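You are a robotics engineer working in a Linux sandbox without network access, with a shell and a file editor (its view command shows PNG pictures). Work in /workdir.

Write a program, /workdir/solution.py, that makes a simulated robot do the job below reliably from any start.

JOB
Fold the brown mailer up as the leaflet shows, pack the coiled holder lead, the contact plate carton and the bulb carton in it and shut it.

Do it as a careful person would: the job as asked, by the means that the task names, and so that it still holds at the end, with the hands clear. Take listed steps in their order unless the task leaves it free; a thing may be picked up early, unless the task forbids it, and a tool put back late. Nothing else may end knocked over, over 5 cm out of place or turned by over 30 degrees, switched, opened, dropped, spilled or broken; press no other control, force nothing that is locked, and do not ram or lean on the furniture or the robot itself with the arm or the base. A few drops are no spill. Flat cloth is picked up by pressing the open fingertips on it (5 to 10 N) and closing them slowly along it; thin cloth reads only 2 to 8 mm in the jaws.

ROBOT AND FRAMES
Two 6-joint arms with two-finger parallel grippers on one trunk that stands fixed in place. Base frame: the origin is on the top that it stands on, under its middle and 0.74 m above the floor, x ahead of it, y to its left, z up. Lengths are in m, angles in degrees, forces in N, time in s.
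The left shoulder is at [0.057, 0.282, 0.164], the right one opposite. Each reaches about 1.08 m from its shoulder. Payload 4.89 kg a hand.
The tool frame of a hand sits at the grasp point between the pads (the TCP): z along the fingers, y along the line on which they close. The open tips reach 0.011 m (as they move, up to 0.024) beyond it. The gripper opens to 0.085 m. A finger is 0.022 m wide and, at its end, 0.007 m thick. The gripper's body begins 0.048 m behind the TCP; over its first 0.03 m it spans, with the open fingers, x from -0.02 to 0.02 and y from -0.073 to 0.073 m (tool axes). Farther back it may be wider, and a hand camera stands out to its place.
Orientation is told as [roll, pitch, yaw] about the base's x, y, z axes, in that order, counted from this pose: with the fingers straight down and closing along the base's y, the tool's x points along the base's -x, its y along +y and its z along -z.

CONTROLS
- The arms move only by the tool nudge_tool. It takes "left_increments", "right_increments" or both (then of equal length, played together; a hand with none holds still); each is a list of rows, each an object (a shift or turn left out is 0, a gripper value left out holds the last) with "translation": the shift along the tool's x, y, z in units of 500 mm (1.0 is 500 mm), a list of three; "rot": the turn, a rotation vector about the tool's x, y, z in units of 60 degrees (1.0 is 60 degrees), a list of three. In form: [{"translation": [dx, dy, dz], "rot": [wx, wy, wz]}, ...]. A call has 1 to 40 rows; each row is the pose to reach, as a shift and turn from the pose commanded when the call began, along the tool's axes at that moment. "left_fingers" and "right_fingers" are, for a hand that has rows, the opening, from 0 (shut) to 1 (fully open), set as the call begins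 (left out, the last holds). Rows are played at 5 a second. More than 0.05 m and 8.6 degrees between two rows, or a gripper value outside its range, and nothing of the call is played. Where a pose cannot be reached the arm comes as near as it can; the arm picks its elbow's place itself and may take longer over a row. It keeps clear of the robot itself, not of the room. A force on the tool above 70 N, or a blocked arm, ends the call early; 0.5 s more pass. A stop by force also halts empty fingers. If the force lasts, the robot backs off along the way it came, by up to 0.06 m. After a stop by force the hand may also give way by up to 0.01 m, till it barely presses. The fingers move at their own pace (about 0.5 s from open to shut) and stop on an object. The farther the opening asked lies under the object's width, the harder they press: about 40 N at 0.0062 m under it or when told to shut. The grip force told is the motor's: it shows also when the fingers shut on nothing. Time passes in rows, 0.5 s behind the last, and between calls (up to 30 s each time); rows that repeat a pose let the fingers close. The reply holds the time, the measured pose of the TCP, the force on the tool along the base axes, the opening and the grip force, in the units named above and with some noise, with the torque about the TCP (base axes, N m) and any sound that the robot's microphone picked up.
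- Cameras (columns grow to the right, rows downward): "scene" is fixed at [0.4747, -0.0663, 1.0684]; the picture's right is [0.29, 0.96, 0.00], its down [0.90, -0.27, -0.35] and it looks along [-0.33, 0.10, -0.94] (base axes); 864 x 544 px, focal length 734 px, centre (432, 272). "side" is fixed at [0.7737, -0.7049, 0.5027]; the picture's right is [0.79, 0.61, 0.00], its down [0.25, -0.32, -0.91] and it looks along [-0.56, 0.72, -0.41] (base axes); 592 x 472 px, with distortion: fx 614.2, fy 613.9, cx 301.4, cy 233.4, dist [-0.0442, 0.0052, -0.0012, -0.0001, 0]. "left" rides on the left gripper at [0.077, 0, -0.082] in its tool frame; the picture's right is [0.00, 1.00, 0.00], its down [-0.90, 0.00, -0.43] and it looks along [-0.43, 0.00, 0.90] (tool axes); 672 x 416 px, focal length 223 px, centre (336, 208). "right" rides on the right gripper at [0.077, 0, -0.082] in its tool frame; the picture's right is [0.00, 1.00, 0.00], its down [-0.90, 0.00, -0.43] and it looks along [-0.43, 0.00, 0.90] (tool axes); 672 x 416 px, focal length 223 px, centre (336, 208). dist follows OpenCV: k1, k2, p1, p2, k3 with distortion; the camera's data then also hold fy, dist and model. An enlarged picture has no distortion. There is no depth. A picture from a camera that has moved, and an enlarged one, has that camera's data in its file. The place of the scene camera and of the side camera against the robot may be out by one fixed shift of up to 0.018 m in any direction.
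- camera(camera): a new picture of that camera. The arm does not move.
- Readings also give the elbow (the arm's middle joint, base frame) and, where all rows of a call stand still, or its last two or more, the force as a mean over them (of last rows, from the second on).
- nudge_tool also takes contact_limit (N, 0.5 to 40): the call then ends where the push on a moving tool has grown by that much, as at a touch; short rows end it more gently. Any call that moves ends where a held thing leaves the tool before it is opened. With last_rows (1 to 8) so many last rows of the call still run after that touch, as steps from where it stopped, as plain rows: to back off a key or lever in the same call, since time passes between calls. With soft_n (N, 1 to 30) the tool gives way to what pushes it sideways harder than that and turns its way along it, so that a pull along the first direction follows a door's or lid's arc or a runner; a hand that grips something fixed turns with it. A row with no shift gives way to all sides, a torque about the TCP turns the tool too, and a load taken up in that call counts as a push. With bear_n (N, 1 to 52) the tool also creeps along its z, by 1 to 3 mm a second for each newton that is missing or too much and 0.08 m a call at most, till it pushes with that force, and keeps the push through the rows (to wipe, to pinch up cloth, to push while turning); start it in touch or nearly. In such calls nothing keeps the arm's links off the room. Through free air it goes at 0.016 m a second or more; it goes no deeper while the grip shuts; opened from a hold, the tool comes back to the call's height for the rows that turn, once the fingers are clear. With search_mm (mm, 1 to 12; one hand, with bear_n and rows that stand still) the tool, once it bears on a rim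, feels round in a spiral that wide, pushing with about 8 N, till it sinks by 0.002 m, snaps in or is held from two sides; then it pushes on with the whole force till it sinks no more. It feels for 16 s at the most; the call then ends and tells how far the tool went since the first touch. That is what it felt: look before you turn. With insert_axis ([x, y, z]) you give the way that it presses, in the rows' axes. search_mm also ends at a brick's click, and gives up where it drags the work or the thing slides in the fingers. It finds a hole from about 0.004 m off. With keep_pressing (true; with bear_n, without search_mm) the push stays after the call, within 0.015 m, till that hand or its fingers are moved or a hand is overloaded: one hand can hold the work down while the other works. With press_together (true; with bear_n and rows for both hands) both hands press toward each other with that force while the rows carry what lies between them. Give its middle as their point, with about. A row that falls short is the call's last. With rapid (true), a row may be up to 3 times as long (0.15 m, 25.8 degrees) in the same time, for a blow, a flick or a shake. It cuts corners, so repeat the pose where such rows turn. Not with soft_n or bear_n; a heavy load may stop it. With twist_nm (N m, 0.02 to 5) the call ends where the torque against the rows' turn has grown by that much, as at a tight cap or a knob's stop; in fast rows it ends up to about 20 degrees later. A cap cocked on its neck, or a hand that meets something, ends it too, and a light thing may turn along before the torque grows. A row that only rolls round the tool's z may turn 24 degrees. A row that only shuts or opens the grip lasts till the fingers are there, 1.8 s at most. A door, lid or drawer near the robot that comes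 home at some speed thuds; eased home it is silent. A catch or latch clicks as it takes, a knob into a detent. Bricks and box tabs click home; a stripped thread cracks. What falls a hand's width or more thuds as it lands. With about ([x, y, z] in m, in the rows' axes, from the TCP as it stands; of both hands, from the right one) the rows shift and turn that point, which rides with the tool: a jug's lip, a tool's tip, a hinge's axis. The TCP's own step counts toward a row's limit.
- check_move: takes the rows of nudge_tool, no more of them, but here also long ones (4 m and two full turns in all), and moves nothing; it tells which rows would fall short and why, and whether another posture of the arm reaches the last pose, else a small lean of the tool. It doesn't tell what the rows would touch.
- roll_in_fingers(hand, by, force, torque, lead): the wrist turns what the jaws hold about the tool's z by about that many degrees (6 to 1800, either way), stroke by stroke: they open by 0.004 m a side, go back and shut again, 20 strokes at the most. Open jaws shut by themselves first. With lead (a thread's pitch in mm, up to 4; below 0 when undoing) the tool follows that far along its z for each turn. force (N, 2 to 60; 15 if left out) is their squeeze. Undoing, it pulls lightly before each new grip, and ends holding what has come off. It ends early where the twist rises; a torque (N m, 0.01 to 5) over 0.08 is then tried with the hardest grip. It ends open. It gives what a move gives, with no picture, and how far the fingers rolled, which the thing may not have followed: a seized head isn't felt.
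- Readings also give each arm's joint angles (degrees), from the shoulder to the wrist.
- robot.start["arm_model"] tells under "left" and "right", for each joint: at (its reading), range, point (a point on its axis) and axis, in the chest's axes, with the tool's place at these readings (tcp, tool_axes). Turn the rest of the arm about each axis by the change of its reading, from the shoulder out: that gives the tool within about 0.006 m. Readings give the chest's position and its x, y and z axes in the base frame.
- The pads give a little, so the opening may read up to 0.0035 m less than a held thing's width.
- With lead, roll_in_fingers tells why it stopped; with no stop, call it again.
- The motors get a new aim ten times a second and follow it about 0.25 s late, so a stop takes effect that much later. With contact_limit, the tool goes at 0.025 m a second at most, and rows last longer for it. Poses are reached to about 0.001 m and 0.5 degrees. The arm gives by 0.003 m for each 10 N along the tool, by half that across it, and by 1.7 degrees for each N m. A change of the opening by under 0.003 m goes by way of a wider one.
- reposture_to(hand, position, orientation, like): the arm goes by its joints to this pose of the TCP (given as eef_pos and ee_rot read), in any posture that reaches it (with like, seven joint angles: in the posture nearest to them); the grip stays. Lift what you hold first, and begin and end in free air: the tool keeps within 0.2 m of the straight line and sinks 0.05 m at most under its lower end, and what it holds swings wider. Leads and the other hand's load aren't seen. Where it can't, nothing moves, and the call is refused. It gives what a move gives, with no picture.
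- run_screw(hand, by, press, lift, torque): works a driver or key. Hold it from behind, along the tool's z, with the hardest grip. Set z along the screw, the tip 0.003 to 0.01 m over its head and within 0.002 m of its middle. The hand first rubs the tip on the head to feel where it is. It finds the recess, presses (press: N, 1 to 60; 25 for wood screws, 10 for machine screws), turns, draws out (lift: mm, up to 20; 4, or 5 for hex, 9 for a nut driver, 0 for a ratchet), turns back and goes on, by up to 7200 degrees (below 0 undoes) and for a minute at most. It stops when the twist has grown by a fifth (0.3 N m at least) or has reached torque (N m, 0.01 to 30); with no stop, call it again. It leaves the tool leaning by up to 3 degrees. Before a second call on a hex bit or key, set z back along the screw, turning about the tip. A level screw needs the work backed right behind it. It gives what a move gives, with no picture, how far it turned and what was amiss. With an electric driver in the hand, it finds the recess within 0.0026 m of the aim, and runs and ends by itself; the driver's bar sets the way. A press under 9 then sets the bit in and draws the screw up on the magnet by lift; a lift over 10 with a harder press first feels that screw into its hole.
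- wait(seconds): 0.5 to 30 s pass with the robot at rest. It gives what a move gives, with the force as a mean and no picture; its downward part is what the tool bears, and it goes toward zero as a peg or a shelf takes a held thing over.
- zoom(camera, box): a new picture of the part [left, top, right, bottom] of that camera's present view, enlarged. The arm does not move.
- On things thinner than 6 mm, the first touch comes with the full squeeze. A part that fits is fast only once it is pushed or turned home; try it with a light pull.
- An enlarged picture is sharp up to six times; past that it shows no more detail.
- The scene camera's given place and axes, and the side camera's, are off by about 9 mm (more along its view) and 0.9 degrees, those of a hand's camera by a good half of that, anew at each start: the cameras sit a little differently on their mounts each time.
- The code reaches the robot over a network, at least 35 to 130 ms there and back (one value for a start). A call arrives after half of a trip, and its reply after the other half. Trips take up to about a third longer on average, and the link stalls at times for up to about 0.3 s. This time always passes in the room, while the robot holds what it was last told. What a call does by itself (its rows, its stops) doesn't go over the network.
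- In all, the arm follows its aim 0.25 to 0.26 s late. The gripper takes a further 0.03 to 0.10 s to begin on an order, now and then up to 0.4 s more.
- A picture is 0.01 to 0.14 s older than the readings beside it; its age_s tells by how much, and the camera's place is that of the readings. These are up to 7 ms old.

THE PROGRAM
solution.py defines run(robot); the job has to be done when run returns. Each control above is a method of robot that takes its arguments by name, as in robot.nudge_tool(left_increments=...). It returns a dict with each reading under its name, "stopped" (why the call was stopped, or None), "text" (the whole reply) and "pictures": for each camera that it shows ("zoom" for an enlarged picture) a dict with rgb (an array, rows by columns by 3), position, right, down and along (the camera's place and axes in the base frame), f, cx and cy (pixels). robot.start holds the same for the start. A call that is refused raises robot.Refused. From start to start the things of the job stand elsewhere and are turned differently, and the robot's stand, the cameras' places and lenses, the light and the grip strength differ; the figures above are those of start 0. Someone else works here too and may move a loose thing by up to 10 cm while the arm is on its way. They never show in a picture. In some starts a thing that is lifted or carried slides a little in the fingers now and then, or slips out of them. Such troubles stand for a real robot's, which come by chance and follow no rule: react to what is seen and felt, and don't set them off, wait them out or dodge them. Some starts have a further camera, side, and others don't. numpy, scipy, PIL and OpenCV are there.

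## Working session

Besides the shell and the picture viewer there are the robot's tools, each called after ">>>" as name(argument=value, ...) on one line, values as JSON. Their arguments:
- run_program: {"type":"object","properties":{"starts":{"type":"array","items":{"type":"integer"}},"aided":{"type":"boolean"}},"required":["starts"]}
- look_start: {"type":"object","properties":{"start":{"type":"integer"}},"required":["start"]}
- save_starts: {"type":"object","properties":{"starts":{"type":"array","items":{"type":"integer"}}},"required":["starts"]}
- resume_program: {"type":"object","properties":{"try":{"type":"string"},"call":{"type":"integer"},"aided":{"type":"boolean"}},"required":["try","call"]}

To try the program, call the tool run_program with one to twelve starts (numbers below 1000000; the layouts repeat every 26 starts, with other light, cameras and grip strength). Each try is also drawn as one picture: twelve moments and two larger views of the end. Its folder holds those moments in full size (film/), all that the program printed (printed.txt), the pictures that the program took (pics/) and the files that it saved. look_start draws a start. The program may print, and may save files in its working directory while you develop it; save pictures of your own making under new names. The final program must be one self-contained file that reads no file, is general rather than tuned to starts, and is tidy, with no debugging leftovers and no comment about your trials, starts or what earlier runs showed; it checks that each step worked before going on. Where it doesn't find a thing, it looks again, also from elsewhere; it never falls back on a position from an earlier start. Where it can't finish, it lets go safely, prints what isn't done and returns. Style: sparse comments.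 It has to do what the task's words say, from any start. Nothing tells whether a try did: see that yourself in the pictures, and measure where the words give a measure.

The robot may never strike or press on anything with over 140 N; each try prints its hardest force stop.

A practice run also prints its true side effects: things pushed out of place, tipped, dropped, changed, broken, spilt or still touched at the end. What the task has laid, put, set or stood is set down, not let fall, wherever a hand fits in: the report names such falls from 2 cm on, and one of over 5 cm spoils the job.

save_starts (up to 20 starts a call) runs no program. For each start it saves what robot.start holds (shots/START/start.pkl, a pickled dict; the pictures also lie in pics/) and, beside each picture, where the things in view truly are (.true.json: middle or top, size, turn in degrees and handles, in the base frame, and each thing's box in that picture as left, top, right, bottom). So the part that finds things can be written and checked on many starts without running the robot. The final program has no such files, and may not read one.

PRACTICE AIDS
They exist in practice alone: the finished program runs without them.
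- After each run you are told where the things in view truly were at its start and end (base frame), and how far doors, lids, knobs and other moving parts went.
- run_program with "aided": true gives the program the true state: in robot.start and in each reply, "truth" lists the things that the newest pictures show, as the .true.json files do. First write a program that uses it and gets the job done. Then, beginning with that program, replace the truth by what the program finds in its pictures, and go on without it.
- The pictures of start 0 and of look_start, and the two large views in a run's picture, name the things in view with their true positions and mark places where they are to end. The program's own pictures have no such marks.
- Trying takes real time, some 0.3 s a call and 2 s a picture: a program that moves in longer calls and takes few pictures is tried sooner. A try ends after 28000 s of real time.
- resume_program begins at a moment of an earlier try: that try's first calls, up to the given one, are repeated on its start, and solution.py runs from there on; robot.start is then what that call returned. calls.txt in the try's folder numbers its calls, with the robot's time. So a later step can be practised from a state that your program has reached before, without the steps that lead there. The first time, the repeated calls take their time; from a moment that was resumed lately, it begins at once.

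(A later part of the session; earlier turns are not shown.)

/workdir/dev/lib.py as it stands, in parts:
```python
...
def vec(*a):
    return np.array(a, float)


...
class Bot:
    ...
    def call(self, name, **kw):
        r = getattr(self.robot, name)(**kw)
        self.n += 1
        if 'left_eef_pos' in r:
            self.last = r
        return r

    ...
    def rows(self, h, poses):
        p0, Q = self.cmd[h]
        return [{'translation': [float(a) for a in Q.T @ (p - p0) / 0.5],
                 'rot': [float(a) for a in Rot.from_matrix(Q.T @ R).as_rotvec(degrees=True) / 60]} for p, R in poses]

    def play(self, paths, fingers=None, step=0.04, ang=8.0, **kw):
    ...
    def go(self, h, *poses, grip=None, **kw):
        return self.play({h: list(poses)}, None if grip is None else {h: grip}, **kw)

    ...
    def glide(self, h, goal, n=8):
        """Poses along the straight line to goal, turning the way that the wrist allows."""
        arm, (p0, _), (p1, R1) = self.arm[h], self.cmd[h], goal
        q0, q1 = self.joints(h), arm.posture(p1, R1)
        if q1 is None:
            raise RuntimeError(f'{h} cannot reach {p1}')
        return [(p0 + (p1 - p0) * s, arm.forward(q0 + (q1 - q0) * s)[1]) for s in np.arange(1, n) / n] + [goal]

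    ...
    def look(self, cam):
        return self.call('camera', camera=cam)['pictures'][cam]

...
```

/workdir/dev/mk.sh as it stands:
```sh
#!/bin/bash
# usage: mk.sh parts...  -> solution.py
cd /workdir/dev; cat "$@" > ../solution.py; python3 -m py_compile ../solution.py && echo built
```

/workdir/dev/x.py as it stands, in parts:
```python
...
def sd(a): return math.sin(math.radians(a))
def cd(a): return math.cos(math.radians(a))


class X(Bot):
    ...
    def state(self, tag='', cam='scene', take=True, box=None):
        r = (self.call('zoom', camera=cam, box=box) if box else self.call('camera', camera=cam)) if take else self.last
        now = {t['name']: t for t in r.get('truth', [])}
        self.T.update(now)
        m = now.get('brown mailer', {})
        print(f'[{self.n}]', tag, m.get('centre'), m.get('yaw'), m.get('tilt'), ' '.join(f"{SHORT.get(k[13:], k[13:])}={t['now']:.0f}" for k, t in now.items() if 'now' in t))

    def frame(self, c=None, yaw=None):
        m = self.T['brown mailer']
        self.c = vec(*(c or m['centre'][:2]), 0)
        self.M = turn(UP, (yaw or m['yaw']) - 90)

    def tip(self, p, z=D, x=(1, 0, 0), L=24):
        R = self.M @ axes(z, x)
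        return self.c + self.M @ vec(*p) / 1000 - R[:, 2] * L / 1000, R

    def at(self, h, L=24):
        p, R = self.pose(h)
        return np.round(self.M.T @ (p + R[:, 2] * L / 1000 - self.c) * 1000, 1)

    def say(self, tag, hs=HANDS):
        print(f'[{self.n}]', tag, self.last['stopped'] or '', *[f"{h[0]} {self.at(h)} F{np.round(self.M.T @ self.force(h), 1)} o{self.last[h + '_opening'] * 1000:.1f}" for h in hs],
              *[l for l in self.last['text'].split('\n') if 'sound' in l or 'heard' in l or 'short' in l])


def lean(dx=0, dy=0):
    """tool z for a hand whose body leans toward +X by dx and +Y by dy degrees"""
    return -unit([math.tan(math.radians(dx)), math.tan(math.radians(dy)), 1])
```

>>> run_program(starts=[8], aided=true)

```text
start 8: the program ran to its end; ended at 15 s after 13 calls; force stops 0; side effects: kit box is still touched; picture: runs/009_start8/film.png
truly, at the start (base frame, m): brown mailer middle [0.217, -0.008, 0.002], turned 94.0 degrees; coiled holder lead middle [0.235, -0.31, 0.009], turned 139.0 degrees; brown mailer inside top [0.213, -0.008, 0.003], turned 94.0 degrees; contact plate carton middle [0.072, 0.213, 0.01], turned 41.0 degrees; bulb carton middle [0.227, 0.257, 0.014], turned 71.0 degrees; brown mailer left front ear middle [0.302, -0.104, 0.002], turned to -0.0 degrees (shut 90.0, open 0.0); brown mailer front wall middle [0.296, -0.002, 0.002], turned to 0.0 degrees (shut 90.0, open 0.0)
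truly, at the end (base frame, m): brown mailer middle [0.21, -0.007, 0.002], turned 91.0 degrees; coiled holder lead middle [0.235, -0.31, 0.009], turned 139.0 degrees; brown mailer inside top [0.206, -0.007, 0.003], turned 91.0 degrees; contact plate carton middle [0.072, 0.213, 0.01], turned 41.0 degrees; bulb carton middle [0.227, 0.257, 0.014], turned 71.0 degrees; brown mailer right outer wall middle [0.208, 0.104, 0.002], turned to 0.0 degrees (shut 90.0, open 0.0); brown mailer front wall middle [0.289, -0.006, 0.002], turned to 0.1 degrees (shut 90.0, open 0.0); brown mailer right wall top middle [0.208, 0.135, 0.002], turned to -0.0 degrees (shut 90.0, open 0.0); brown mailer left front ear middle [0.29, -0.108, 0.002], turned to 0.0 degrees (shut 90.0, open 0.0); brown mailer right back ear middle [0.131, 0.094, 0.002], turned to 0.0 degrees (shut 90.0, open 0.0); brown mailer right front ear middle [0.286, 0.096, 0.002], turned to 0.0 degrees (shut 90.0, open 0.0); brown mailer back wall middle [0.131, -0.009, 0.002], turned to 0.0 degrees (shut 90.0, open 0.0); brown mailer right inner wall middle [0.207, 0.165, 0.002], turned to -0.0 degrees (shut 90.0, open 0.0); brown mailer left outer wall middle [0.212, -0.118, 0.002], turned to -0.0 degrees (shut 90.0, open 0.0); brown mailer right lid wing middle [0.052, 0.082, 0.002], turned to 0.0 degrees (shut 90.0, open 0.0); brown mailer left wall top middle [0.213, -0.149, 0.002], turned to -0.0 degrees (shut 90.0, open 0.0)
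truly, parts that move: brown mailer left front ear turns from 90 (shut) to 0 (open) degrees: -0 at the start, -0 to -0 on the way, 0 at the end; brown mailer front wall turns from 90 (shut) to 0 (open) degrees: 0 at the start, 0 to 0.1 on the way, 0.1 at the end; brown mailer right front ear turns from 90 (shut) to 0 (open) degrees: -0 at the start, -0 to -0 on the way, 0 at the end; brown mailer right inner wall turns from 90 (shut) to 0 (open) degrees: -0 at the start, -0 to -0 on the way, -0 at the end; brown mailer right wall top turns from 90 (shut) to 0 (open) degrees: -0 at the start, -0 to -0 on the way, -0 at the end; brown mailer right outer wall turns from 90 (shut) to 0 (open) degrees: -0 at the start, -0 to -0 on the way, 0 at the end; brown mailer left outer wall turns from 90 (shut) to 0 (open) degrees: -0 at the start, -0 to -0 on the way, -0 at the end; brown mailer left wall top turns from 90 (shut) to 0 (open) degrees: -0 at the start, -0 to -0 on the way, -0 at the end
[0] start [0.217, -0.008, 0.002] 94.0 0 lfe=-0 F=0
[2] above  l [-11.2  60.1  21.2] F[0.5 0.4 0.4] o0.0 r [124.7 -39.6   9. ] F[-0.9 -0.2  0.8] o0.0
[40.7, -0.7, 0.0, 144.7, 149.1, 78.4, -44.2] [36.9, 14.3, 0.0, 125.8, 140.1, 89.9, -147.0]
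[3] hold  l [-11.2  60.    4.7] F[-2.5  1.8 11.4] o0.0 r [125.  -39.6   9.4] F[-0.7  0.3  0.1] o0.0
[4] table stopped in row 1 (right hand): the force on the tool changed by as much as was asked; the commanded pose now lies on the row's line, as far along as the tool got l [-11.   60.    5.1] F[-0.2 -0.8  2.2] o0.0 r [125.4 -39.6   0. ] F[-0.2 -0.7  0.8] o0.0
[5] up  l [-11.   60.    5.2] F[ 0.2 -0.6  1.6] o0.0 r [124.9 -40.7   0.5] F[-0.1  0.2 -0.3] o0.0
[6] edge  l [-11.2  60.3   5.2] F[-0.1  0.7  1.2] o0.0 r [109.7 -40.6   0.7] F[0.9 0.8 0.2] o0.0
[7] edge  l [-11.2  60.3   5.2] F[-0.5  1.   1.4] o0.0 r [109.9 -40.7   0.6] F[ 0.2  0.3 -0.1] o0.0
[8] 3  l [-11.1  60.1   5.2] F[-0.9  0.2  2.1] o0.0 r [109.  -40.5   3.4] F[ 0.2 -0.5 -0.1] o0.0
[9]  [0.21, -0.007, 0.002] 91.0 0 ro=0 F=0 lfe=0 rt=-0 rbe=0 rfe=0 B=0 ri=-0 lo=-0 rw=0 lt=-0
[10] 10  l [-11.1  60.1   5.2] F[0.2 0.4 2.2] o0.0 r [108.5 -40.7   9.1] F[ 0.3 -0.2  0.2] o0.0
[11]  [0.21, -0.007, 0.002] 91.0 0 ro=0 F=0 rt=-0 lfe=0 rbe=0 rfe=0 B=0 ri=-0 lo=-0 rw=0 lt=-0
[12] 20  l [-11.1  60.1   5.2] F[-0.8 -0.1  1.8] o0.0 r [105.8 -40.7  17.4] F[ 0.4  0.5 -0.7] o0.0
[13]  [0.21, -0.007, 0.002] 91.0 0 ro=0 F=0 rt=-0 lfe=0 rbe=0 rfe=0 B=0 ri=-0 lo=-0 rw=0 lt=-0
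```

```bash
cd /workdir; cat > dev/e1.py <<'E'


def run(robot):
    b = X(robot)
    zl = lean(-5, 5)
    b.play({'left': b.glide('left', b.tip((100, 150, 200), zl, (-1,0,0)))+[b.tip((-35, 20, 12), zl, (-1,0,0))], 'right': b.glide('right', b.tip((200, -100, 200), D, (1,0,0)))+[b.tip((125, -20, 10), D, (1,0,0))]}, {'left': 0.05, 'right': 0})
    b.say('above')
    zl = lean(-5, 0)
    b.go('left', b.tip((-35, 20, 3), zl, (-1,0,0)))
    b.go('left', *[b.cmd['left']]*5, bear_n=20, keep_pressing=True)
    b.say('hold')
    b.go('right', b.tip((125, -20, -5), D, (1,0,0)), contact_limit=3)
    b.say('table')
    z0 = b.at('right')[2]
    b.go('right', b.tip((125, -20, z0+0.8), D, (1,0,0)))
    b.go('right', b.tip((110, -20, z0+0.8), D, (1,0,0)), contact_limit=3)
    b.say('edge')
    x0 = b.at('right')[0]
    b.go('right', b.tip((x0-0.5, -20, z0+0.8), D, (1,0,0)))
    b.say('edge')
    r = x0 - 11 - 51.3 - 0.5
    for a in (3, 10, 20):
        b.go('right', b.tip((51.3 + 11 + r * cd(a), -20, z0+0.8 + r * sd(a)), D, (1,0,0)))
        b.say(a)
        b.state()
E
dev/mk.sh lib.py x.py e1.py
```

```text
built
```

>>> run_program(starts=[8], aided=true)

```text
start 8: the program ran to its end; ended at 16 s after 14 calls; force stops 0; side effects: kit box is still touched; picture: runs/010_start8/film.png
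truly, at the start (base frame, m): brown mailer middle [0.217, -0.008, 0.002], turned 94.0 degrees; coiled holder lead middle [0.235, -0.31, 0.009], turned 139.0 degrees; brown mailer inside top [0.213, -0.008, 0.003], turned 94.0 degrees; contact plate carton middle [0.072, 0.213, 0.01], turned 41.0 degrees; bulb carton middle [0.227, 0.257, 0.014], turned 71.0 degrees; brown mailer left front ear middle [0.302, -0.104, 0.002], turned to -0.0 degrees (shut 90.0, open 0.0); brown mailer front wall middle [0.296, -0.002, 0.002], turned to 0.0 degrees (shut 90.0, open 0.0)
truly, at the end (base frame, m): brown mailer middle [0.217, -0.008, 0.002], turned 94.0 degrees; coiled holder lead middle [0.235, -0.31, 0.009], turned 139.0 degrees; brown mailer inside top [0.213, -0.008, 0.003], turned 94.0 degrees; contact plate carton middle [0.072, 0.213, 0.01], turned 41.0 degrees; bulb carton middle [0.227, 0.257, 0.014], turned 71.0 degrees; brown mailer back wall middle [0.138, -0.013, 0.002], turned to 0.1 degrees (shut 90.0, open 0.0); brown mailer front wall middle [0.295, -0.003, 0.002], turned to 0.4 degrees (shut 90.0, open 0.0); brown mailer right back ear middle [0.133, 0.089, 0.002], turned to 0.1 degrees (shut 90.0, open 0.0); brown mailer left front ear middle [0.301, -0.105, 0.002], turned to -0.0 degrees (shut 90.0, open 0.0); brown mailer right outer wall middle [0.21, 0.103, 0.002], turned to 0.1 degrees (shut 90.0, open 0.0); brown mailer lid middle [0.061, -0.018, 0.002], turned to -0.1 degrees (shut 90.0, open 0.0); brown mailer right wall top middle [0.208, 0.133, 0.002], turned to -0.0 degrees (shut 90.0, open 0.0); brown mailer left back ear middle [0.146, -0.115, 0.002], turned to 0.0 degrees (shut 90.0, open 0.0); brown mailer right front ear middle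 [0.288, 0.099, 0.002], turned to -0.0 degrees (shut 90.0, open 0.0); brown mailer left outer wall middle [0.224, -0.119, 0.002], turned to 0.0 degrees (shut 90.0, open 0.0); brown mailer right lid wing middle [0.054, 0.073, 0.002], turned to -0.0 degrees (shut 90.0, open 0.0)
truly, parts that move: brown mailer left front ear turns from 90 (shut) to 0 (open) degrees: -0 at the start, -0 to -0 on the way, -0 at the end; brown mailer front wall turns from 90 (shut) to 0 (open) degrees: 0 at the start, 0 to 0.5 on the way, 0.4 at the end; brown mailer right front ear turns from 90 (shut) to 0 (open) degrees: -0 at the start, -0 to -0 on the way, -0 at the end; brown mailer right inner wall turns from 90 (shut) to 0 (open) degrees: -0 at the start, -0 to -0 on the way, -0 at the end; brown mailer right wall top turns from 90 (shut) to 0 (open) degrees: -0 at the start, -0 to -0 on the way, -0 at the end; brown mailer right outer wall turns from 90 (shut) to 0 (open) degrees: -0 at the start, -0 to 0.1 on the way, 0.1 at the end; brown mailer left outer wall turns from 90 (shut) to 0 (open) degrees: -0 at the start, -0 to -0 on the way, 0 at the end; brown mailer left wall top turns from 90 (shut) to 0 (open) degrees: -0 at the start, -0 to -0 on the way, -0 at the end
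[0] start [0.217, -0.008, 0.002] 94.0 0 lfe=-0 F=0
[2] above  l [-36.3  20.8  11.9] F[0.3 0.5 0.2] o50.4 r [124.3 -20.2   9.4] F[-0.9 -0.2  0.8] o0.0
[4] hold  l [-35.8  19.9   0.2] F[-4.7  3.9 20. ] o50.2 r [124.5 -20.4   9.8] F[-0.  -0.6  0.3] o0.0
[5] table stopped in row 1 (right hand): the force on the tool changed by as much as was asked; the commanded pose now lies on the row's line, as far along as the tool got l [-35.7  19.9   0.2] F[-3.8  4.1 20.4] o50.2 r [124.6 -20.3  -0.2] F[ 0.8 -0.5  0.3] o0.0
[7] edge stopped in row 1 (right hand): the force on the tool changed by as much as was asked; the commanded pose now lies on the row's line, as far along as the tool got l [-35.9  19.7   0.2] F[-4.2  4.4 20. ] o50.2 r [117.3 -19.3   0.9] F[-0.6 -0.4  0.3] o0.0
[8] edge  l [-35.9  19.7   0.2] F[-4.   2.9 19.9] o50.2 r [ 1.173e+02 -2.050e+01  1.000e-01] F[-0.1 -0.1  0.4] o0.0
[9] 3  l [-35.8  19.7   0.2] F[-4.1  2.4 21.7] o50.2 r [117.  -20.6   2.9] F[1.2 0.4 0.4] o0.0
[10]  [0.217, -0.008, 0.002] 94.0 0 F=0 B=0 rbe=0 lfe=-0 ro=0 lid=-0 rt=-0 lbe=0 rfe=-0 lo=0 rw=-0
[11] 10  l [-35.8  19.7   0.2] F[-4.2  3.1 20.8] o49.4 r [116.2 -20.7  10.3] F[0.1 0.6 0.5] o0.0
[12]  [0.217, -0.008, 0.002] 94.0 0 B=0 F=0 rbe=0 lfe=-0 ro=0 lid=-0 rt=-0 lbe=0 rfe=-0 lo=0 rw=-0
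[13] 20  l [-35.8  19.6   0.2] F[-4.2  3.  20.8] o49.4 r [113.4 -20.6  19. ] F[-0.2  1.1 -0.4] o0.0
[14]  [0.217, -0.008, 0.002] 94.0 0 B=0 F=0 rbe=0 lfe=-0 ro=0 lid=-0 rt=-0 lbe=0 rfe=-0 lo=0 rw=-0
```

```bash
cd /workdir; cat > dev/e1.py <<'E'


def run(robot):
    b = X(robot)
    b.frame([0.217,-0.008], 94)
    z0 = 0.8
    for x in (116.3, 115.3, 114.8):
        b.go('right', *[b.tip((x, -20, z0), D, (1,0,0))]*3)
        b.say('edge')
    r = x - 11 - 51.3
    for a in (3, 10, 20, 30):
        b.go('right', *[b.tip((51.3 + 11 + r * cd(a), -20, z0 + r * sd(a)), D, (1,0,0))]*3)
        b.say(a)
        b.state()
E
sed -i "s/np.round(self.M.T @ (p + R\[:, 2\] \* L \/ 1000 - self.c) \* 1000, 1)/np.round(self.M.T @ (p + R[:, 2] * L \/ 1000 - self.c) * 1000, 1)/; s/^D = -UP/np.set_printoptions(suppress=True)\nD = -UP/; s/self.last\['stopped'\] or ''/(self.last['stopped'] or '').replace('the force on the tool changed by as much as was asked','touch').split(';')[0]/" dev/x.py
dev/mk.sh lib.py x.py e1.py
```

```text
built
```

>>> resume_program(try="010_start8", call=7, aided=true)

```text
start 8: the program ran to its end; ended at 22 s after 12 calls; force stops 0; side effects: kit box is still touched; kit box front is still touched; picture: runs/011_start8/film.png
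truly, at the start (base frame, m): brown mailer middle [0.217, -0.008, 0.002], turned 94.0 degrees; coiled holder lead middle [0.235, -0.31, 0.009], turned 139.0 degrees; brown mailer inside top [0.213, -0.008, 0.003], turned 94.0 degrees; contact plate carton middle [0.072, 0.213, 0.01], turned 41.0 degrees; bulb carton middle [0.227, 0.257, 0.014], turned 71.0 degrees; brown mailer left front ear middle [0.302, -0.104, 0.002], turned to -0.0 degrees (shut 90.0, open 0.0); brown mailer front wall middle [0.296, -0.002, 0.002], turned to 0.0 degrees (shut 90.0, open 0.0)
truly, at the end (base frame, m): brown mailer middle [0.216, -0.008, 0.005], turned 94.0 degrees; coiled holder lead middle [0.235, -0.31, 0.009], turned 139.0 degrees; brown mailer inside top [0.212, -0.009, 0.006], turned 94.0 degrees; contact plate carton middle [0.072, 0.213, 0.01], turned 41.0 degrees; bulb carton middle [0.227, 0.257, 0.014], turned 71.0 degrees; brown mailer back wall middle [0.137, -0.013, 0.002], turned to 4.2 degrees (shut 90.0, open 0.0); brown mailer front wall middle [0.293, -0.004, 0.019], turned to 17.5 degrees (shut 90.0, open 0.0); brown mailer right back ear middle [0.133, 0.089, 0.002], turned to 0.1 degrees (shut 90.0, open 0.0); brown mailer left front ear middle [0.298, -0.106, 0.019], turned to -0.0 degrees (shut 90.0, open 0.0); brown mailer right outer wall middle [0.209, 0.102, 0.006], turned to 0.8 degrees (shut 90.0, open 0.0); brown mailer lid middle [0.06, -0.018, 0.002], turned to -0.0 degrees (shut 90.0, open 0.0); brown mailer right wall top middle [0.207, 0.133, 0.006], turned to -0.0 degrees (shut 90.0, open 0.0); brown mailer left back ear middle [0.145, -0.115, 0.002], turned to 0.0 degrees (shut 90.0, open 0.0); brown mailer right front ear middle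 [0.285, 0.098, 0.018], turned to -0.0 degrees (shut 90.0, open 0.0); brown mailer left outer wall middle [0.223, -0.119, 0.005], turned to 0.5 degrees (shut 90.0, open 0.0); brown mailer right lid wing middle [0.054, 0.073, 0.002], turned to 0.0 degrees (shut 90.0, open 0.0)
truly, parts that move: brown mailer left front ear turns from 90 (shut) to 0 (open) degrees: -0 at the start, -0 to -0 on the way, -0 at the end; brown mailer front wall turns from 90 (shut) to 0 (open) degrees: 0 at the start, 0 to 17.5 on the way, 17.5 at the end; brown mailer right front ear turns from 90 (shut) to 0 (open) degrees: -0 at the start, -0 to -0 on the way, -0 at the end; brown mailer right inner wall turns from 90 (shut) to 0 (open) degrees: -0 at the start, -0 to -0 on the way, -0 at the end; brown mailer right wall top turns from 90 (shut) to 0 (open) degrees: -0 at the start, -0 to -0 on the way, -0 at the end; brown mailer right outer wall turns from 90 (shut) to 0 (open) degrees: -0 at the start, -0 to 0.8 on the way, 0.8 at the end; brown mailer left outer wall turns from 90 (shut) to 0 (open) degrees: -0 at the start, -0 to 0.5 on the way, 0.5 at the end; brown mailer left wall top turns from 90 (shut) to 0 (open) degrees: -0 at the start, -0 to -0 on the way, -0 at the end
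[1] start [0.217, -0.008, 0.002] 94.0 0 F=0 B=0 rbe=0 lfe=-0 ro=0 lid=-0 rfe=-0 rt=-0 lbe=0 lo=0 rw=-0
[2] edge  l [-35.8  19.8   0.2] F[-4.1  4.1 20.5] o50.0 r [117.  -20.7   0. ] F[ 1.1 -0.5 -0.5] o0.0
[3] edge  l [-35.7  19.8   0.2] F[-3.3  3.6 20.3] o50.0 r [117.  -20.6   0.1] F[ 4.8 -1.4  0.2] o0.0
[4] edge  l [-35.7  19.8   0.2] F[-4.   2.6 20. ] o49.5 r [117.  -20.6   0.4] F[ 6.9 -1.5  0.9] o0.0
[5] 3  l [-35.8  19.8   0.3] F[-5.   3.6 19.9] o49.5 r [116.9 -20.6   3. ] F[ 6.2 -1.1 -1. ] o0.0
[6]  [0.217, -0.008, 0.002] 94.0 0 F=2 B=0 lfe=-0 rbe=0 ro=0 lid=-0 rt=-0 lbe=0 rfe=-0 lo=0 rw=-0
[7] 10  l [-35.9  19.7   0.4] F[-4.6  2.4 21. ] o50.2 r [116.7 -20.8   9.8] F[ 6.5 -1.1 -0.6] o0.0
[8]  [0.217, -0.008, 0.004] 94.0 2 F=4 B=2 rbe=0 lfe=-0 ro=0 lid=-0 rt=-0 lbe=0 rfe=-0 lo=0 rw=0
[9] 20  l [-36.   19.7   0.6] F[-6.   3.8 20.5] o50.2 r [115.  -20.8  19.7] F[9.3 0.2 0.1] o0.0
[10]  [0.217, -0.008, 0.005] 94.0 4 B=4 F=10 rbe=0 lfe=-0 ro=1 lid=-0 rt=-0 lbe=0 rfe=-0 lo=0 rw=0
[11] 30  l [-36.2  19.6   0.6] F[-5.1  3.9 20. ] o50.2 r [112.5 -21.4  27.6] F[12.9 -1.4  0.7] o0.0
[12]  [0.216, -0.008, 0.005] 94.0 4 B=4 F=18 rbe=0 lfe=-0 ro=1 lid=-0 rt=-0 lbe=0 rfe=-0 lo=0 rw=0
```

```bash
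cd /workdir; cat > dev/e1.py <<'E'


def run(robot):
    b = X(robot)
    zl = lean(-12, 0)
    zr = lean(25, 0)
    b.play({'left': b.glide('left', b.tip((100, 150, 200), zl, (-1,0,0)))+[b.tip((-5, 25, 12), zl, (-1,0,0))], 'right': b.glide('right', b.tip((200, -100, 200), zr, (1,0,0)))+[b.tip((135, -25, 10), zr, (1,0,0))]}, {'left': 0.05, 'right': 0})
    b.say('above')
    b.go('left', b.tip((-5, 25, 5), zl, (-1,0,0)))
    b.go('left', *[b.cmd['left']]*5, bear_n=20, keep_pressing=True)
    b.say('hold')
    def edge(a, r, extra=0):
        # upper tip edge of the finger lies on the wall's outer face at radius r
        p = vec(51.3 + r * cd(a) + (1.5+extra) * sd(a), -25, 1.5 + r * sd(a) - (1.5+extra) * cd(a))
        return b.tip(p + 11 * vec(cd(25), 0, -sd(25)), zr, (1,0,0))
    b.go('right', b.tip((130,-25,-15), zr, (1,0,0)), edge(-5,48), edge(0,48))
    b.say('under')
    a0 = 0
    for a in (10, 20, 30, 45, 60, 90, 110, 130):
        b.go('right', *[edge(t, 48) for t in np.linspace(a0, a, 6)], edge(a,48), edge(a,48), edge(a,48), edge(a,48))
        b.say(a)
        b.state()
        a0 = max(0, a-50)
        b.go('right', *[edge(t, 48) for t in np.linspace(a, a0, 6)])
        b.state('free')
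    b.call('wait', seconds=20)
    b.state('later')
E
dev/mk.sh lib.py x.py e1.py
```

```text
built
```

>>> run_program(starts=[4], aided=true)

```text
start 4: the program ran to its end; ended at 69 s after 39 calls; force stops 0; side effects: kit box is still touched; kit box front is still touched; picture: runs/012_start4/film.png
truly, at the start (base frame, m): brown mailer middle [0.259, -0.023, 0.002], turned 94.0 degrees; coiled holder lead middle [0.03, -0.291, 0.009], turned 111.0 degrees; brown mailer inside top [0.255, -0.023, 0.003], turned 94.0 degrees; contact plate carton middle [0.097, 0.138, 0.01], turned 83.0 degrees; bulb carton middle [0.023, 0.099, 0.014], turned 46.0 degrees; brown mailer left front ear middle [0.344, -0.119, 0.002], turned to -0.0 degrees (shut 90.0, open 0.0); brown mailer left inner wall middle [0.272, -0.194, 0.002], turned to -0.0 degrees (shut 90.0, open 0.0); brown mailer left wall top middle [0.27, -0.164, 0.002], turned to -0.0 degrees (shut 90.0, open 0.0); brown mailer left outer wall middle [0.267, -0.134, 0.002], turned to -0.0 degrees (shut 90.0, open 0.0); brown mailer right front ear middle [0.329, 0.085, 0.002], turned to -0.0 degrees (shut 90.0, open 0.0); brown mailer front wall middle [0.338, -0.017, 0.002], turned to 0.0 degrees (shut 90.0, open 0.0); brown mailer right wall top middle [0.249, 0.119, 0.002], turned to -0.0 degrees (shut 90.0, open 0.0); brown mailer right outer wall middle [0.251, 0.088, 0.002], turned to -0.0 degrees (shut 90.0, open 0.0); brown mailer left back ear middle [0.189, -0.131, 0.002], turned to 0.0 degrees (shut 90.0, open 0.0); brown mailer right inner wall middle [0.247, 0.149, 0.002], turned to -0.0 degrees (shut 90.0, open 0.0)
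truly, at the end (base frame, m): brown mailer middle [0.259, -0.023, 0.002], turned 94.0 degrees; coiled holder lead middle [0.03, -0.291, 0.009], turned 111.0 degrees; brown mailer inside top [0.255, -0.023, 0.003], turned 94.0 degrees; contact plate carton middle [0.097, 0.138, 0.01], turned 83.0 degrees; bulb carton middle [0.023, 0.099, 0.014], turned 46.0 degrees; brown mailer front wall middle [0.316, -0.02, 0.028], turned to 79.4 degrees (shut 90.0, open 0.0); brown mailer back wall middle [0.18, -0.028, 0.002], turned to 0.0 degrees (shut 90.0, open 0.0); brown mailer right outer wall middle [0.252, 0.088, 0.002], turned to 0.4 degrees (shut 90.0, open 0.0); brown mailer left front ear middle [0.322, -0.122, 0.027], turned to 0.0 degrees (shut 90.0, open 0.0); brown mailer right front ear middle [0.309, 0.082, 0.027], turned to 0.0 degrees (shut 90.0, open 0.0); brown mailer right back ear middle [0.175, 0.074, 0.002], turned to 0.1 degrees (shut 90.0, open 0.0); brown mailer right wall top middle [0.25, 0.118, 0.002], turned to -0.0 degrees (shut 90.0, open 0.0); brown mailer left outer wall middle [0.266, -0.134, 0.002], turned to 0.0 degrees (shut 90.0, open 0.0); brown mailer left back ear middle [0.188, -0.13, 0.002], turned to 0.0 degrees (shut 90.0, open 0.0); brown mailer right inner wall middle [0.248, 0.148, 0.002], turned to -0.0 degrees (shut 90.0, open 0.0); brown mailer lid middle [0.103, -0.033, 0.002], turned to -0.0 degrees (shut 90.0, open 0.0)
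truly, parts that move: brown mailer left front ear turns from 90 (shut) to 0 (open) degrees: -0 at the start, -0 to -0 on the way, 0 at the end; brown mailer left inner wall turns from 90 (shut) to 0 (open) degrees: -0 at the start, -0 to -0 on the way, -0 at the end; brown mailer left wall top turns from 90 (shut) to 0 (open) degrees: -0 at the start, -0 to -0 on the way, -0 at the end; brown mailer left outer wall turns from 90 (shut) to 0 (open) degrees: -0 at the start, -0 to -0 on the way, 0 at the end; brown mailer right front ear turns from 90 (shut) to 0 (open) degrees: -0 at the start, -0 to -0 on the way, 0 at the end; brown mailer front wall turns from 90 (shut) to 0 (open) degrees: 0 at the start, 0 to 128.7 on the way, 79.4 at the end; brown mailer right wall top turns from 90 (shut) to 0 (open) degrees: -0 at the start, -0 to -0 on the way, -0 at the end; brown mailer right outer wall turns from 90 (shut) to 0 (open) degrees: -0 at the start, -0 to 0.6 on the way, 0.4 at the end
5] F[ 8.3 -0.3 -1.3] o0.0
[6] 10  l [-4.1 24.1  1.1] F[-4.7  0.2 18.2] o50.7 r [111.1 -24.7   3. ] F[ 5.9  0.3 -2.9] o0.0
[7]  [0.259, -0.023, 0.002] 94.0 0 F=15 B=0 ro=1 lfe=0 rbe=0 rfe=0 rt=-0 lo=0 lbe=0 ri=-0 lid=-0
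[9] free [0.259, -0.023, 0.002] 94.0 0 F=7 B=0 ro=1 lfe=0 rbe=0 rfe=0 rt=-0 lo=0 lbe=0 ri=-0 lid=-0
[10] 20  l [-4.1 24.1  1.1] F[-4.5  0.7 19.3] o50.7 r [108.  -24.7  11.6] F[ 4.6 -3.  -2.1] o0.0
[11]  [0.259, -0.023, 0.002] 94.0 0 F=24 B=0 ro=1 lfe=0 rbe=0 rfe=0 rt=-0 lo=0 lbe=0 ri=-0 lid=-0
[13] free [0.259, -0.023, 0.002] 94.0 0 F=10 B=0 ro=1 lfe=0 rbe=0 rfe=0 rt=-0 lo=0 lbe=0 ri=-0 lid=-0
[14] 30  l [-4.  24.1  1.1] F[-4.7  0.4 18.9] o50.7 r [103.3 -24.8  19.3] F[ 3.2 -1.  -2.6] o0.0
[15]  [0.259, -0.023, 0.002] 94.0 0 F=34 B=0 ro=1 lfe=0 rbe=0 rfe=0 rt=-0 lo=0 lbe=0 ri=-0 lid=-0
[17] free [0.259, -0.023, 0.002] 94.0 0 F=15 B=0 lfe=0 ro=1 rbe=0 rfe=0 rt=-0 lo=0 lbe=0 ri=-0 lid=-0
[18] 45  l [-3.9 24.1  1.1] F[-5.   1.1 19.6] o50.7 r [ 96.8 -24.2  28.7] F[ 2.1 -0.5 -2.4] o0.0
[19]  [0.259, -0.023, 0.002] 94.0 0 F=46 B=0 ro=1 lfe=0 rbe=0 rfe=0 rt=-0 lo=0 lbe=0 ri=-0 lid=-0
[21] free [0.259, -0.023, 0.002] 94.0 0 F=22 B=0 lfe=0 ro=1 rbe=0 rfe=0 rt=-0 lo=0 lbe=0 ri=-0 lid=-0
[22] 60  l [-3.8 24.1  1.1] F[-4.6  1.1 18.9] o50.7 r [ 87.1 -24.9  37.3] F[ 1.9  0.6 -1.1] o0.0
[23]  [0.259, -0.023, 0.002] 94.0 0 F=60 B=0 ro=1 lfe=0 rbe=0 rfe=0 rt=-0 lo=0 lbe=0 ri=-0 lid=-0
[25] free [0.259, -0.023, 0.002] 94.0 0 F=29 B=0 ro=1 lfe=0 rbe=0 rfe=0 rt=-0 lo=0 lbe=0 ri=-0 lid=-0
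[26] 90  l [-3.7 24.1  0.8] F[-3.5  1.2 17.8] o51.4 r [ 63.6 -24.6  44.4] F[ 3.3  0.2 -0.8] o0.0
[27]  [0.259, -0.023, 0.002] 94.0 0 F=89 B=0 lfe=0 ro=1 rfe=0 rbe=0 rt=-0 lo=0 lbe=0 ri=-0 lid=-0
[29] free [0.259, -0.023, 0.002] 94.0 0 F=45 B=0 ro=1 lfe=0 rbe=0 rfe=0 rt=-0 lo=0 lbe=0 ri=-0 lid=-0
[30] 110  l [-3.6 24.1  0.8] F[-3.4  1.8 19.1] o51.4 r [ 47.2 -24.7  42.5] F[ 2.1 -0.4 -0.4] o0.0
[31]  [0.259, -0.023, 0.002] 94.0 0 F=109 B=0 lfe=0 ro=1 rfe=0 rbe=0 rt=-0 lo=0 lt=-0 lbe=0 ri=-0
[33] free [0.259, -0.023, 0.002] 94.0 0 F=60 B=0 ro=1 lfe=0 rbe=0 rfe=0 rt=-0 lo=0 lbe=0 ri=-0 lid=-0
[34] 130  l [-3.6 24.1  0.8] F[-3.6  0.1 18.3] o51.4 r [ 32.3 -25.   35.4] F[3.  0.6 1. ] o0.0
[35]  [0.259, -0.023, 0.002] 94.0 0 F=129 B=0 lfe=0 rfe=0 ro=0 rbe=0 lo=0 rt=-0 lt=-0 lbe=0 ri=-0
[37] free [0.259, -0.023, 0.002] 94.0 0 F=79 B=0 ro=0 lfe=0 rfe=0 rbe=0 rt=-0 lo=0 lbe=0 ri=-0 lid=-0
[39] later [0.259, -0.023, 0.002] 94.0 0 F=79 B=0 ro=0 lfe=0 rfe=0 rbe=0 rt=-0 lo=0 lbe=0 ri=-0 lid=-0
```

```bash
cd /workdir; cat > dev/e1.py <<'E'


def run(robot):
    b = X(robot)
    zl = lean(-12, 0)
    zr = lean(25, 0)
    def edge(a, r, extra=0):
        p = vec(51.3 + r * cd(a) + (1.5+extra) * sd(a), -25, 1.5 + r * sd(a) - (1.5+extra) * cd(a))
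        return b.tip(p + 11 * vec(cd(25), 0, -sd(25)), zr, (1,0,0))
    def arc(a0, a1, r=48): b.go('right', *[edge(t, r) for t in np.linspace(a0, a1, 8)])
    arc(130, 40); b.state('free 130')
    b.call('wait', seconds=20); b.state('later')
    arc(40, 130); b.call('wait', seconds=30); b.say('130 held'); b.state('at')
    arc(130, 40); b.state('free 130 after 30s')
    for i in range(3):
        arc(40,130); arc(130,40)
    b.state('free after 3 more')
    b.go('left', b.tip((-5, 25, 12), zl, (-1,0,0)), b.tip((-40, 25, 12), zl, (-1,0,0)), b.tip((-40, 25, 5), zl, (-1,0,0)))
    b.go('left', *[b.cmd['left']]*5, bear_n=25, keep_pressing=True)
    zr = lean(45, 0)
    def edge(a, r, extra=0):
        p = vec(51.3 + r * cd(a) + (1.5+extra) * sd(a), -25, 1.5 + r * sd(a) - (1.5+extra) * cd(a))
        return b.tip(p + (11 if a<135 else -11) * vec(cd(45), 0, -sd(45)), zr, (1,0,0))
    arc(40, 130, 40)
    for a in (150, 165, 176):
        b.go('right', edge(130,40), edge(140,45), edge(a,45), edge(a,45), edge(a,45), edge(a,45)); b.say(a); b.state('at')
        b.go('right', edge(140,45), edge(130,40))
        arc(130, 50, 40); b.state('free')
        arc(50, 130, 40)
E
dev/mk.sh lib.py x.py e1.py
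```

```text
built
```

>>> resume_program(try="012_start4", call=34, aided=true)

```text
start 4: the program ran to its end; ended at 146 s after 38 calls; force stops 0; side effects: kit box is still touched; kit box front is still touched; picture: runs/013_start4/film.png
truly, at the start (base frame, m): brown mailer middle [0.259, -0.023, 0.002], turned 94.0 degrees; coiled holder lead middle [0.03, -0.291, 0.009], turned 111.0 degrees; brown mailer inside top [0.255, -0.023, 0.003], turned 94.0 degrees; contact plate carton middle [0.097, 0.138, 0.01], turned 83.0 degrees; bulb carton middle [0.023, 0.099, 0.014], turned 46.0 degrees; brown mailer left front ear middle [0.344, -0.119, 0.002], turned to -0.0 degrees (shut 90.0, open 0.0); brown mailer left inner wall middle [0.272, -0.194, 0.002], turned to -0.0 degrees (shut 90.0, open 0.0); brown mailer left wall top middle [0.27, -0.164, 0.002], turned to -0.0 degrees (shut 90.0, open 0.0); brown mailer left outer wall middle [0.267, -0.134, 0.002], turned to -0.0 degrees (shut 90.0, open 0.0); brown mailer right front ear middle [0.329, 0.085, 0.002], turned to -0.0 degrees (shut 90.0, open 0.0); brown mailer front wall middle [0.338, -0.017, 0.002], turned to 0.0 degrees (shut 90.0, open 0.0); brown mailer right wall top middle [0.249, 0.119, 0.002], turned to -0.0 degrees (shut 90.0, open 0.0); brown mailer right outer wall middle [0.251, 0.088, 0.002], turned to -0.0 degrees (shut 90.0, open 0.0); brown mailer left back ear middle [0.189, -0.131, 0.002], turned to 0.0 degrees (shut 90.0, open 0.0); brown mailer right inner wall middle [0.247, 0.149, 0.002], turned to -0.0 degrees (shut 90.0, open 0.0)
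truly, at the end (base frame, m): brown mailer middle [0.26, -0.023, 0.002], turned 93.0 degrees; coiled holder lead middle [0.03, -0.291, 0.009], turned 111.0 degrees; brown mailer inside top [0.256, -0.023, 0.003], turned 93.0 degrees; contact plate carton middle [0.097, 0.138, 0.01], turned 83.0 degrees; bulb carton middle [0.023, 0.099, 0.014], turned 46.0 degrees; brown mailer front wall middle [0.293, -0.021, 0.022], turned to 131.3 degrees (shut 90.0, open 0.0); brown mailer back wall middle [0.181, -0.028, 0.002], turned to 0.0 degrees (shut 90.0, open 0.0); brown mailer left front ear middle [0.31, -0.118, 0.03], turned to -38.7 degrees (shut 90.0, open 0.0); brown mailer right outer wall middle [0.253, 0.088, 0.002], turned to 0.2 degrees (shut 90.0, open 0.0); brown mailer right front ear middle [0.299, 0.076, 0.03], turned to -38.7 degrees (shut 90.0, open 0.0); brown mailer right back ear middle [0.176, 0.075, 0.002], turned to 0.1 degrees (shut 90.0, open 0.0); brown mailer left outer wall middle [0.266, -0.134, 0.002], turned to 0.1 degrees (shut 90.0, open 0.0); brown mailer right wall top middle [0.252, 0.118, 0.002], turned to -0.0 degrees (shut 90.0, open 0.0); brown mailer left wall top middle [0.267, -0.165, 0.002], turned to -0.0 degrees (shut 90.0, open 0.0); brown mailer lid middle [0.103, -0.032, 0.002], turned to -0.0 degrees (shut 90.0, open 0.0); brown mailer left back ear middle [0.188, -0.13, 0.002], turned to 0.0 degrees (shut 90.0, open 0.0)
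truly, parts that move: brown mailer left front ear turns from 90 (shut) to 0 (open) degrees: -0 at the start, -78.9 to -0 on the way, -38.7 at the end; brown mailer left inner wall turns from 90 (shut) to 0 (open) degrees: -0 at the start, -0 to -0 on the way, -0 at the end; brown mailer left wall top turns from 90 (shut) to 0 (open) degrees: -0 at the start, -0 to -0 on the way, -0 at the end; brown mailer left outer wall turns from 90 (shut) to 0 (open) degrees: -0 at the start, -0 to 0.1 on the way, 0.1 at the end; brown mailer right front ear turns from 90 (shut) to 0 (open) degrees: -0 at the start, -78.9 to -0 on the way, -38.7 at the end; brown mailer front wall turns from 90 (shut) to 0 (open) degrees: 0 at the start, 0 to 161.8 on the way, 131.3 at the end; brown mailer right wall top turns from 90 (shut) to 0 (open) degrees: -0 at the start, -0 to -0 on the way, -0 at the end; brown mailer right outer wall turns from 90 (shut) to 0 (open) degrees: -0 at the start, -0 to 0.6 on the way, 0.2 at the end
[1] start [0.259, -0.023, 0.002] 94.0 0 F=129 B=0 lfe=0 rfe=0 ro=0 rbe=0 lo=0 rt=-0 lt=-0 lbe=0 ri=-0
[3] free 130 [0.259, -0.023, 0.002] 94.0 0 F=68 B=0 ro=0 lfe=0 rfe=0 rbe=0 rt=-0 lo=0 lbe=0 ri=-0 lid=-0
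[5] later [0.259, -0.023, 0.002] 94.0 0 F=68 B=0 ro=0 lfe=0 rfe=0 rbe=0 rt=-0 lo=0 lbe=0 ri=-0 lid=-0
[7] 130 held  l [-3.5 23.5  1.2] F[-2.8 -0.8 19.9] o50.8 r [ 31.9 -25.8  33.6] F[ 1.  -1.   1.8] o0.0
[8] at [0.259, -0.023, 0.002] 94.0 0 F=130 B=0 lfe=0 rfe=-0 ro=0 rbe=0 lo=0 rt=-0 lt=-0 lbe=0 ri=-0
[10] free 130 after 30s [0.259, -0.023, 0.002] 94.0 0 F=77 B=0 ro=0 lfe=0 rfe=-0 rbe=0 rt=-0 lo=0 lbe=0 ri=-0 lid=-0
[17] free after 3 more [0.259, -0.023, 0.002] 94.0 0 F=77 B=0 ro=0 lfe=0 rfe=-0 rbe=0 rt=-0 lo=0 lbe=0 ri=-0 lid=-0
[21] 150  l [-14.4  24.7   1.2] F[-8.1  2.1 24.7] o51.1 r [ 10.3 -24.9  34.5] F[12.2 -2.   4.6] o0.0
[22] at [0.259, -0.023, 0.002] 93.0 0 F=144 B=0 lfe=-21 ro=0 rfe=-21 rbe=0 lo=0 rt=-0 lt=-0 lbe=0 lid=-0
[25] free [0.259, -0.023, 0.002] 93.0 0 F=81 B=0 lfe=-6 ro=0 rbe=0 rfe=-6 rt=-0 lo=0 lid=-0 lbe=0 ri=-0
[27] 165  l [-14.2  24.7   1.2] F[-7.1  1.6 25.6] o51.1 r [  7.4 -24.   25.2] F[15.6  0.  11.7] o0.0
[28] at [0.259, -0.023, 0.002] 93.0 0 F=159 lfe=-68 B=0 rfe=-68 ro=0 lo=0 rbe=0 rt=-0 lt=-0 lbe=0 lid=-0
[31] free [0.259, -0.023, 0.002] 93.0 0 F=86 B=0 lfe=-33 ro=0 rbe=0 rfe=-33 rt=-0 lo=0 lid=-0 lbe=0 ri=-0
[33] 176  l [-13.9  24.6   1.3] F[-5.2  2.4 24.5] o51.1 r [  4.6 -25.5  22.7] F[12.6 -2.8 29.9] o0.0
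[34] at [0.259, -0.023, 0.002] 93.0 0 F=162 lfe=-79 B=0 rfe=-79 ro=0 lo=0 rbe=0 rt=-0 lt=-0 lbe=0 lid=-0
[37] free [0.26, -0.023, 0.002] 93.0 0 F=90 B=0 lfe=-39 ro=0 rbe=0 rfe=-39 rt=-0 lo=0 lid=-0 lbe=0 ri=-0
```

```bash
cd /workdir
cat > dev/e1.py <<'E'


def run(robot):
    b = X(robot)
    b.c = vec(0,0,0); b.M = np.eye(3)
    zr = lean(50, 0)
    b.play({'right': b.glide('right', b.tip((300, -50, 150), zr, (1,0,0)))+[b.tip((160, 0, 25), zr, (1,0,0))]}, {'right': 0})
    b.say('above')
    b.go('right', b.tip((60, 0, 25), zr, (1,0,0)), contact_limit=2)
    b.say('post')
    b.look('side')
    b.go('right', b.tip((160, 0, 25), zr, (1,0,0)), b.tip((250, -40, 30), lean(0,-10), (0,-1,0)))
    b.play({'left': b.glide('left', b.tip((250, 250, 150), lean(0,10), (0,1,0)))}, {'left': 0})
    r = b.call('check_move', left_increments=b.rows('left', [b.tip((250, y, 30), lean(0,10), (0,1,0)) for y in range(150,-50,-10)]))
    print(r)
    r = b.call('check_move', left_increments=b.rows('left', [b.tip((250, 100, 30), lean(0,a), (0,1,0)) for a in range(0,60,5)]))
    print(r)
E
dev/mk.sh lib.py x.py e1.py
```

```text
built
```

>>> run_program(starts=[4], aided=true)

```text
start 4: the program ran to its end; ended at 20 s after 8 calls; force stops 0; side effects: none; picture: runs/014_start4/film.png
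truly, at the start (base frame, m): brown mailer middle [0.259, -0.023, 0.002], turned 94.0 degrees; coiled holder lead middle [0.03, -0.291, 0.009], turned 111.0 degrees; brown mailer inside top [0.255, -0.023, 0.003], turned 94.0 degrees; contact plate carton middle [0.097, 0.138, 0.01], turned 83.0 degrees; bulb carton middle [0.023, 0.099, 0.014], turned 46.0 degrees; brown mailer left front ear middle [0.344, -0.119, 0.002], turned to -0.0 degrees (shut 90.0, open 0.0); brown mailer left inner wall middle [0.272, -0.194, 0.002], turned to -0.0 degrees (shut 90.0, open 0.0); brown mailer left wall top middle [0.27, -0.164, 0.002], turned to -0.0 degrees (shut 90.0, open 0.0); brown mailer left outer wall middle [0.267, -0.134, 0.002], turned to -0.0 degrees (shut 90.0, open 0.0); brown mailer right front ear middle [0.329, 0.085, 0.002], turned to -0.0 degrees (shut 90.0, open 0.0); brown mailer front wall middle [0.338, -0.017, 0.002], turned to 0.0 degrees (shut 90.0, open 0.0); brown mailer right wall top middle [0.249, 0.119, 0.002], turned to -0.0 degrees (shut 90.0, open 0.0); brown mailer right outer wall middle [0.251, 0.088, 0.002], turned to -0.0 degrees (shut 90.0, open 0.0); brown mailer left back ear middle [0.189, -0.131, 0.002], turned to 0.0 degrees (shut 90.0, open 0.0); brown mailer right inner wall middle [0.247, 0.149, 0.002], turned to -0.0 degrees (shut 90.0, open 0.0)
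truly, at the end (base frame, m): brown mailer middle [0.259, -0.023, 0.002], turned 94.0 degrees; coiled holder lead middle [0.03, -0.291, 0.009], turned 111.0 degrees; brown mailer inside top [0.255, -0.023, 0.003], turned 94.0 degrees; contact plate carton middle [0.097, 0.138, 0.01], turned 83.0 degrees; bulb carton middle [0.023, 0.099, 0.014], turned 46.0 degrees; brown mailer back wall middle [0.18, -0.029, 0.002], turned to -0.0 degrees (shut 90.0, open 0.0); brown mailer front wall middle [0.338, -0.017, 0.002], turned to 0.0 degrees (shut 90.0, open 0.0); brown mailer left outer wall middle [0.267, -0.134, 0.002], turned to -0.0 degrees (shut 90.0, open 0.0); brown mailer left back ear middle [0.189, -0.131, 0.002], turned to 0.0 degrees (shut 90.0, open 0.0); brown mailer left front ear middle [0.344, -0.119, 0.002], turned to -0.0 degrees (shut 90.0, open 0.0); brown mailer left wall top middle [0.27, -0.164, 0.002], turned to -0.0 degrees (shut 90.0, open 0.0); brown mailer right outer wall middle [0.251, 0.088, 0.002], turned to -0.0 degrees (shut 90.0, open 0.0); brown mailer right back ear middle [0.174, 0.074, 0.002], turned to 0.0 degrees (shut 90.0, open 0.0); brown mailer lid middle [0.103, -0.034, 0.002], turned to -0.0 degrees (shut 90.0, open 0.0); brown mailer right front ear middle [0.329, 0.085, 0.002], turned to -0.0 degrees (shut 90.0, open 0.0); brown mailer left inner wall middle [0.272, -0.194, 0.002], turned to -0.0 degrees (shut 90.0, open 0.0)
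truly, parts that move: brown mailer left front ear turns from 90 (shut) to 0 (open) degrees: -0 at the start, -0 to -0 on the way, -0 at the end; brown mailer left inner wall turns from 90 (shut) to 0 (open) degrees: -0 at the start, -0 to -0 on the way, -0 at the end; brown mailer left wall top turns from 90 (shut) to 0 (open) degrees: -0 at the start, -0 to -0 on the way, -0 at the end; brown mailer left outer wall turns from 90 (shut) to 0 (open) degrees: -0 at the start, -0 to -0 on the way, -0 at the end; brown mailer right front ear turns from 90 (shut) to 0 (open) degrees: -0 at the start, -0 to -0 on the way, -0 at the end; brown mailer front wall turns from 90 (shut) to 0 (open) degrees: 0 at the start, 0 to 0 on the way, 0 at the end; brown mailer right wall top turns from 90 (shut) to 0 (open) degrees: -0 at the start, -0 to -0 on the way, -0 at the end; brown mailer right outer wall turns from 90 (shut) to 0 (open) degrees: -0 at the start, -0 to -0 on the way, -0 at the end
': [0.056, 0.032, 0.02], 'yaw': 83.0, 'tilt': 0, 'foot_top_z': [0.0, 0.02]}, {'name': 'bulb carton', 'centre': [0.023, 0.099, 0.014], 'size': [0.06, 0.028, 0.028], 'yaw': 46.0, 'tilt': 0, 'foot_top_z': [0.0, 0.028]}, {'name': 'brown mailer back wall', 'centre': [0.18, -0.029, 0.002], 'moves': 'turns', 'axis': [-0.07, 1.0, 0.0], 'pivot': [0.208, -0.027, 0.002], 'now': -0.0, 'shut_open': [90.0, 0.0]}, {'name': 'brown mailer front wall', 'centre': [0.338, -0.017, 0.002], 'moves': 'turns', 'axis': [0.07, -1.0, 0.0], 'pivot': [0.31, -0.019, 0.002], 'now': 0.0, 'shut_open': [90.0, 0.0]}, {'name': 'brown mailer left outer wall', 'centre': [0.267, -0.134, 0.002], 'moves': 'turns', 'axis': [-1.0, -0.07, 0.0], 'pivot': [0.265, -0.106, 0.002], 'now': -0.0, 'shut_open': [90.0, 0.0]}, {'name': 'brown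 mailer left back ear', 'centre': [0.189, -0.131, 0.002], 'handles': [[0.194, -0.147, 0.002]], 'moves': 'turns', 'axis': [-1.0, -0.07, 0.0], 'pivot': [0.185, -0.108, 0.002], 'now': 0.0, 'shut_open': [90.0, 0.0]}, {'name': 'brown mailer left front ear', 'centre': [0.344, -0.119, 0.002], 'handles': [[0.341, -0.137, 0.002]], 'moves': 'turns', 'axis': [-1.0, -0.07, 0.0], 'pivot': [0.345, -0.097, 0.002], 'now': -0.0, 'shut_open': [90.0, 0.0]}, {'name': 'brown mailer left wall top', 'centre': [0.27, -0.164, 0.002], 'moves': 'turns', 'axis': [-1.0, -0.07, 0.0], 'pivot': [0.269, -0.161, 0.002], 'now': -0.0, 'shut_open': [90.0, 0.0]}, {'name': 'brown mailer right outer wall', 'centre': [0.251, 0.088, 0.002], 'moves': 'turns', 'axis': [1.0, 0.07, 0.0], 'pivot': [0.253, 0.06, 0.002], 'now': -0.0, 'shut_open': [90.0, 0.0]}, {'name': 'brown mailer right back ear', 'centre': [0.174, 0.074, 0.002], 'handles': [[0.177, 0.091, 0.002]], 'moves': 'turns', 'axis': [1.0, 0.07, 0.0], 'pivot': [0.174, 0.051, 0.002], 'now': 0.0, 'shut_open': [90.0, 0.0]}, {'name': 'brown mailer lid', 'centre': [0.103, -0.034, 0.002], 'moves': 'turns', 'axis': [-0.07, 1.0, 0.0], 'pivot': [0.153, -0.031, 0.002], 'now': -0.0, 'shut_open': [90.0, 0.0]}, {'name': 'brown mailer right front ear', 'centre': [0.329, 0.085, 0.002], 'handles': [[0.324, 0.102, 0.002]], 'moves': 'turns', 'axis': [1.0, 0.07, 0.0], 'pivot': [0.333, 0.063, 0.002], 'now': -0.0, 'shut_open': [90.0, 0.0]}, {'name': 'brown mailer left inner wall', 'centre': [0.272, -0.194, 0.002], 'handles': [[0.273, -0.214, 0.002]], 'moves': 'turns', 'axis': [-1.0, -0.07, 0.0], 'pivot': [0.27, -0.168, 0.002], 'now': -0.0, 'shut_open': [90.0, 0.0]}], 'pictures': {}}
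```

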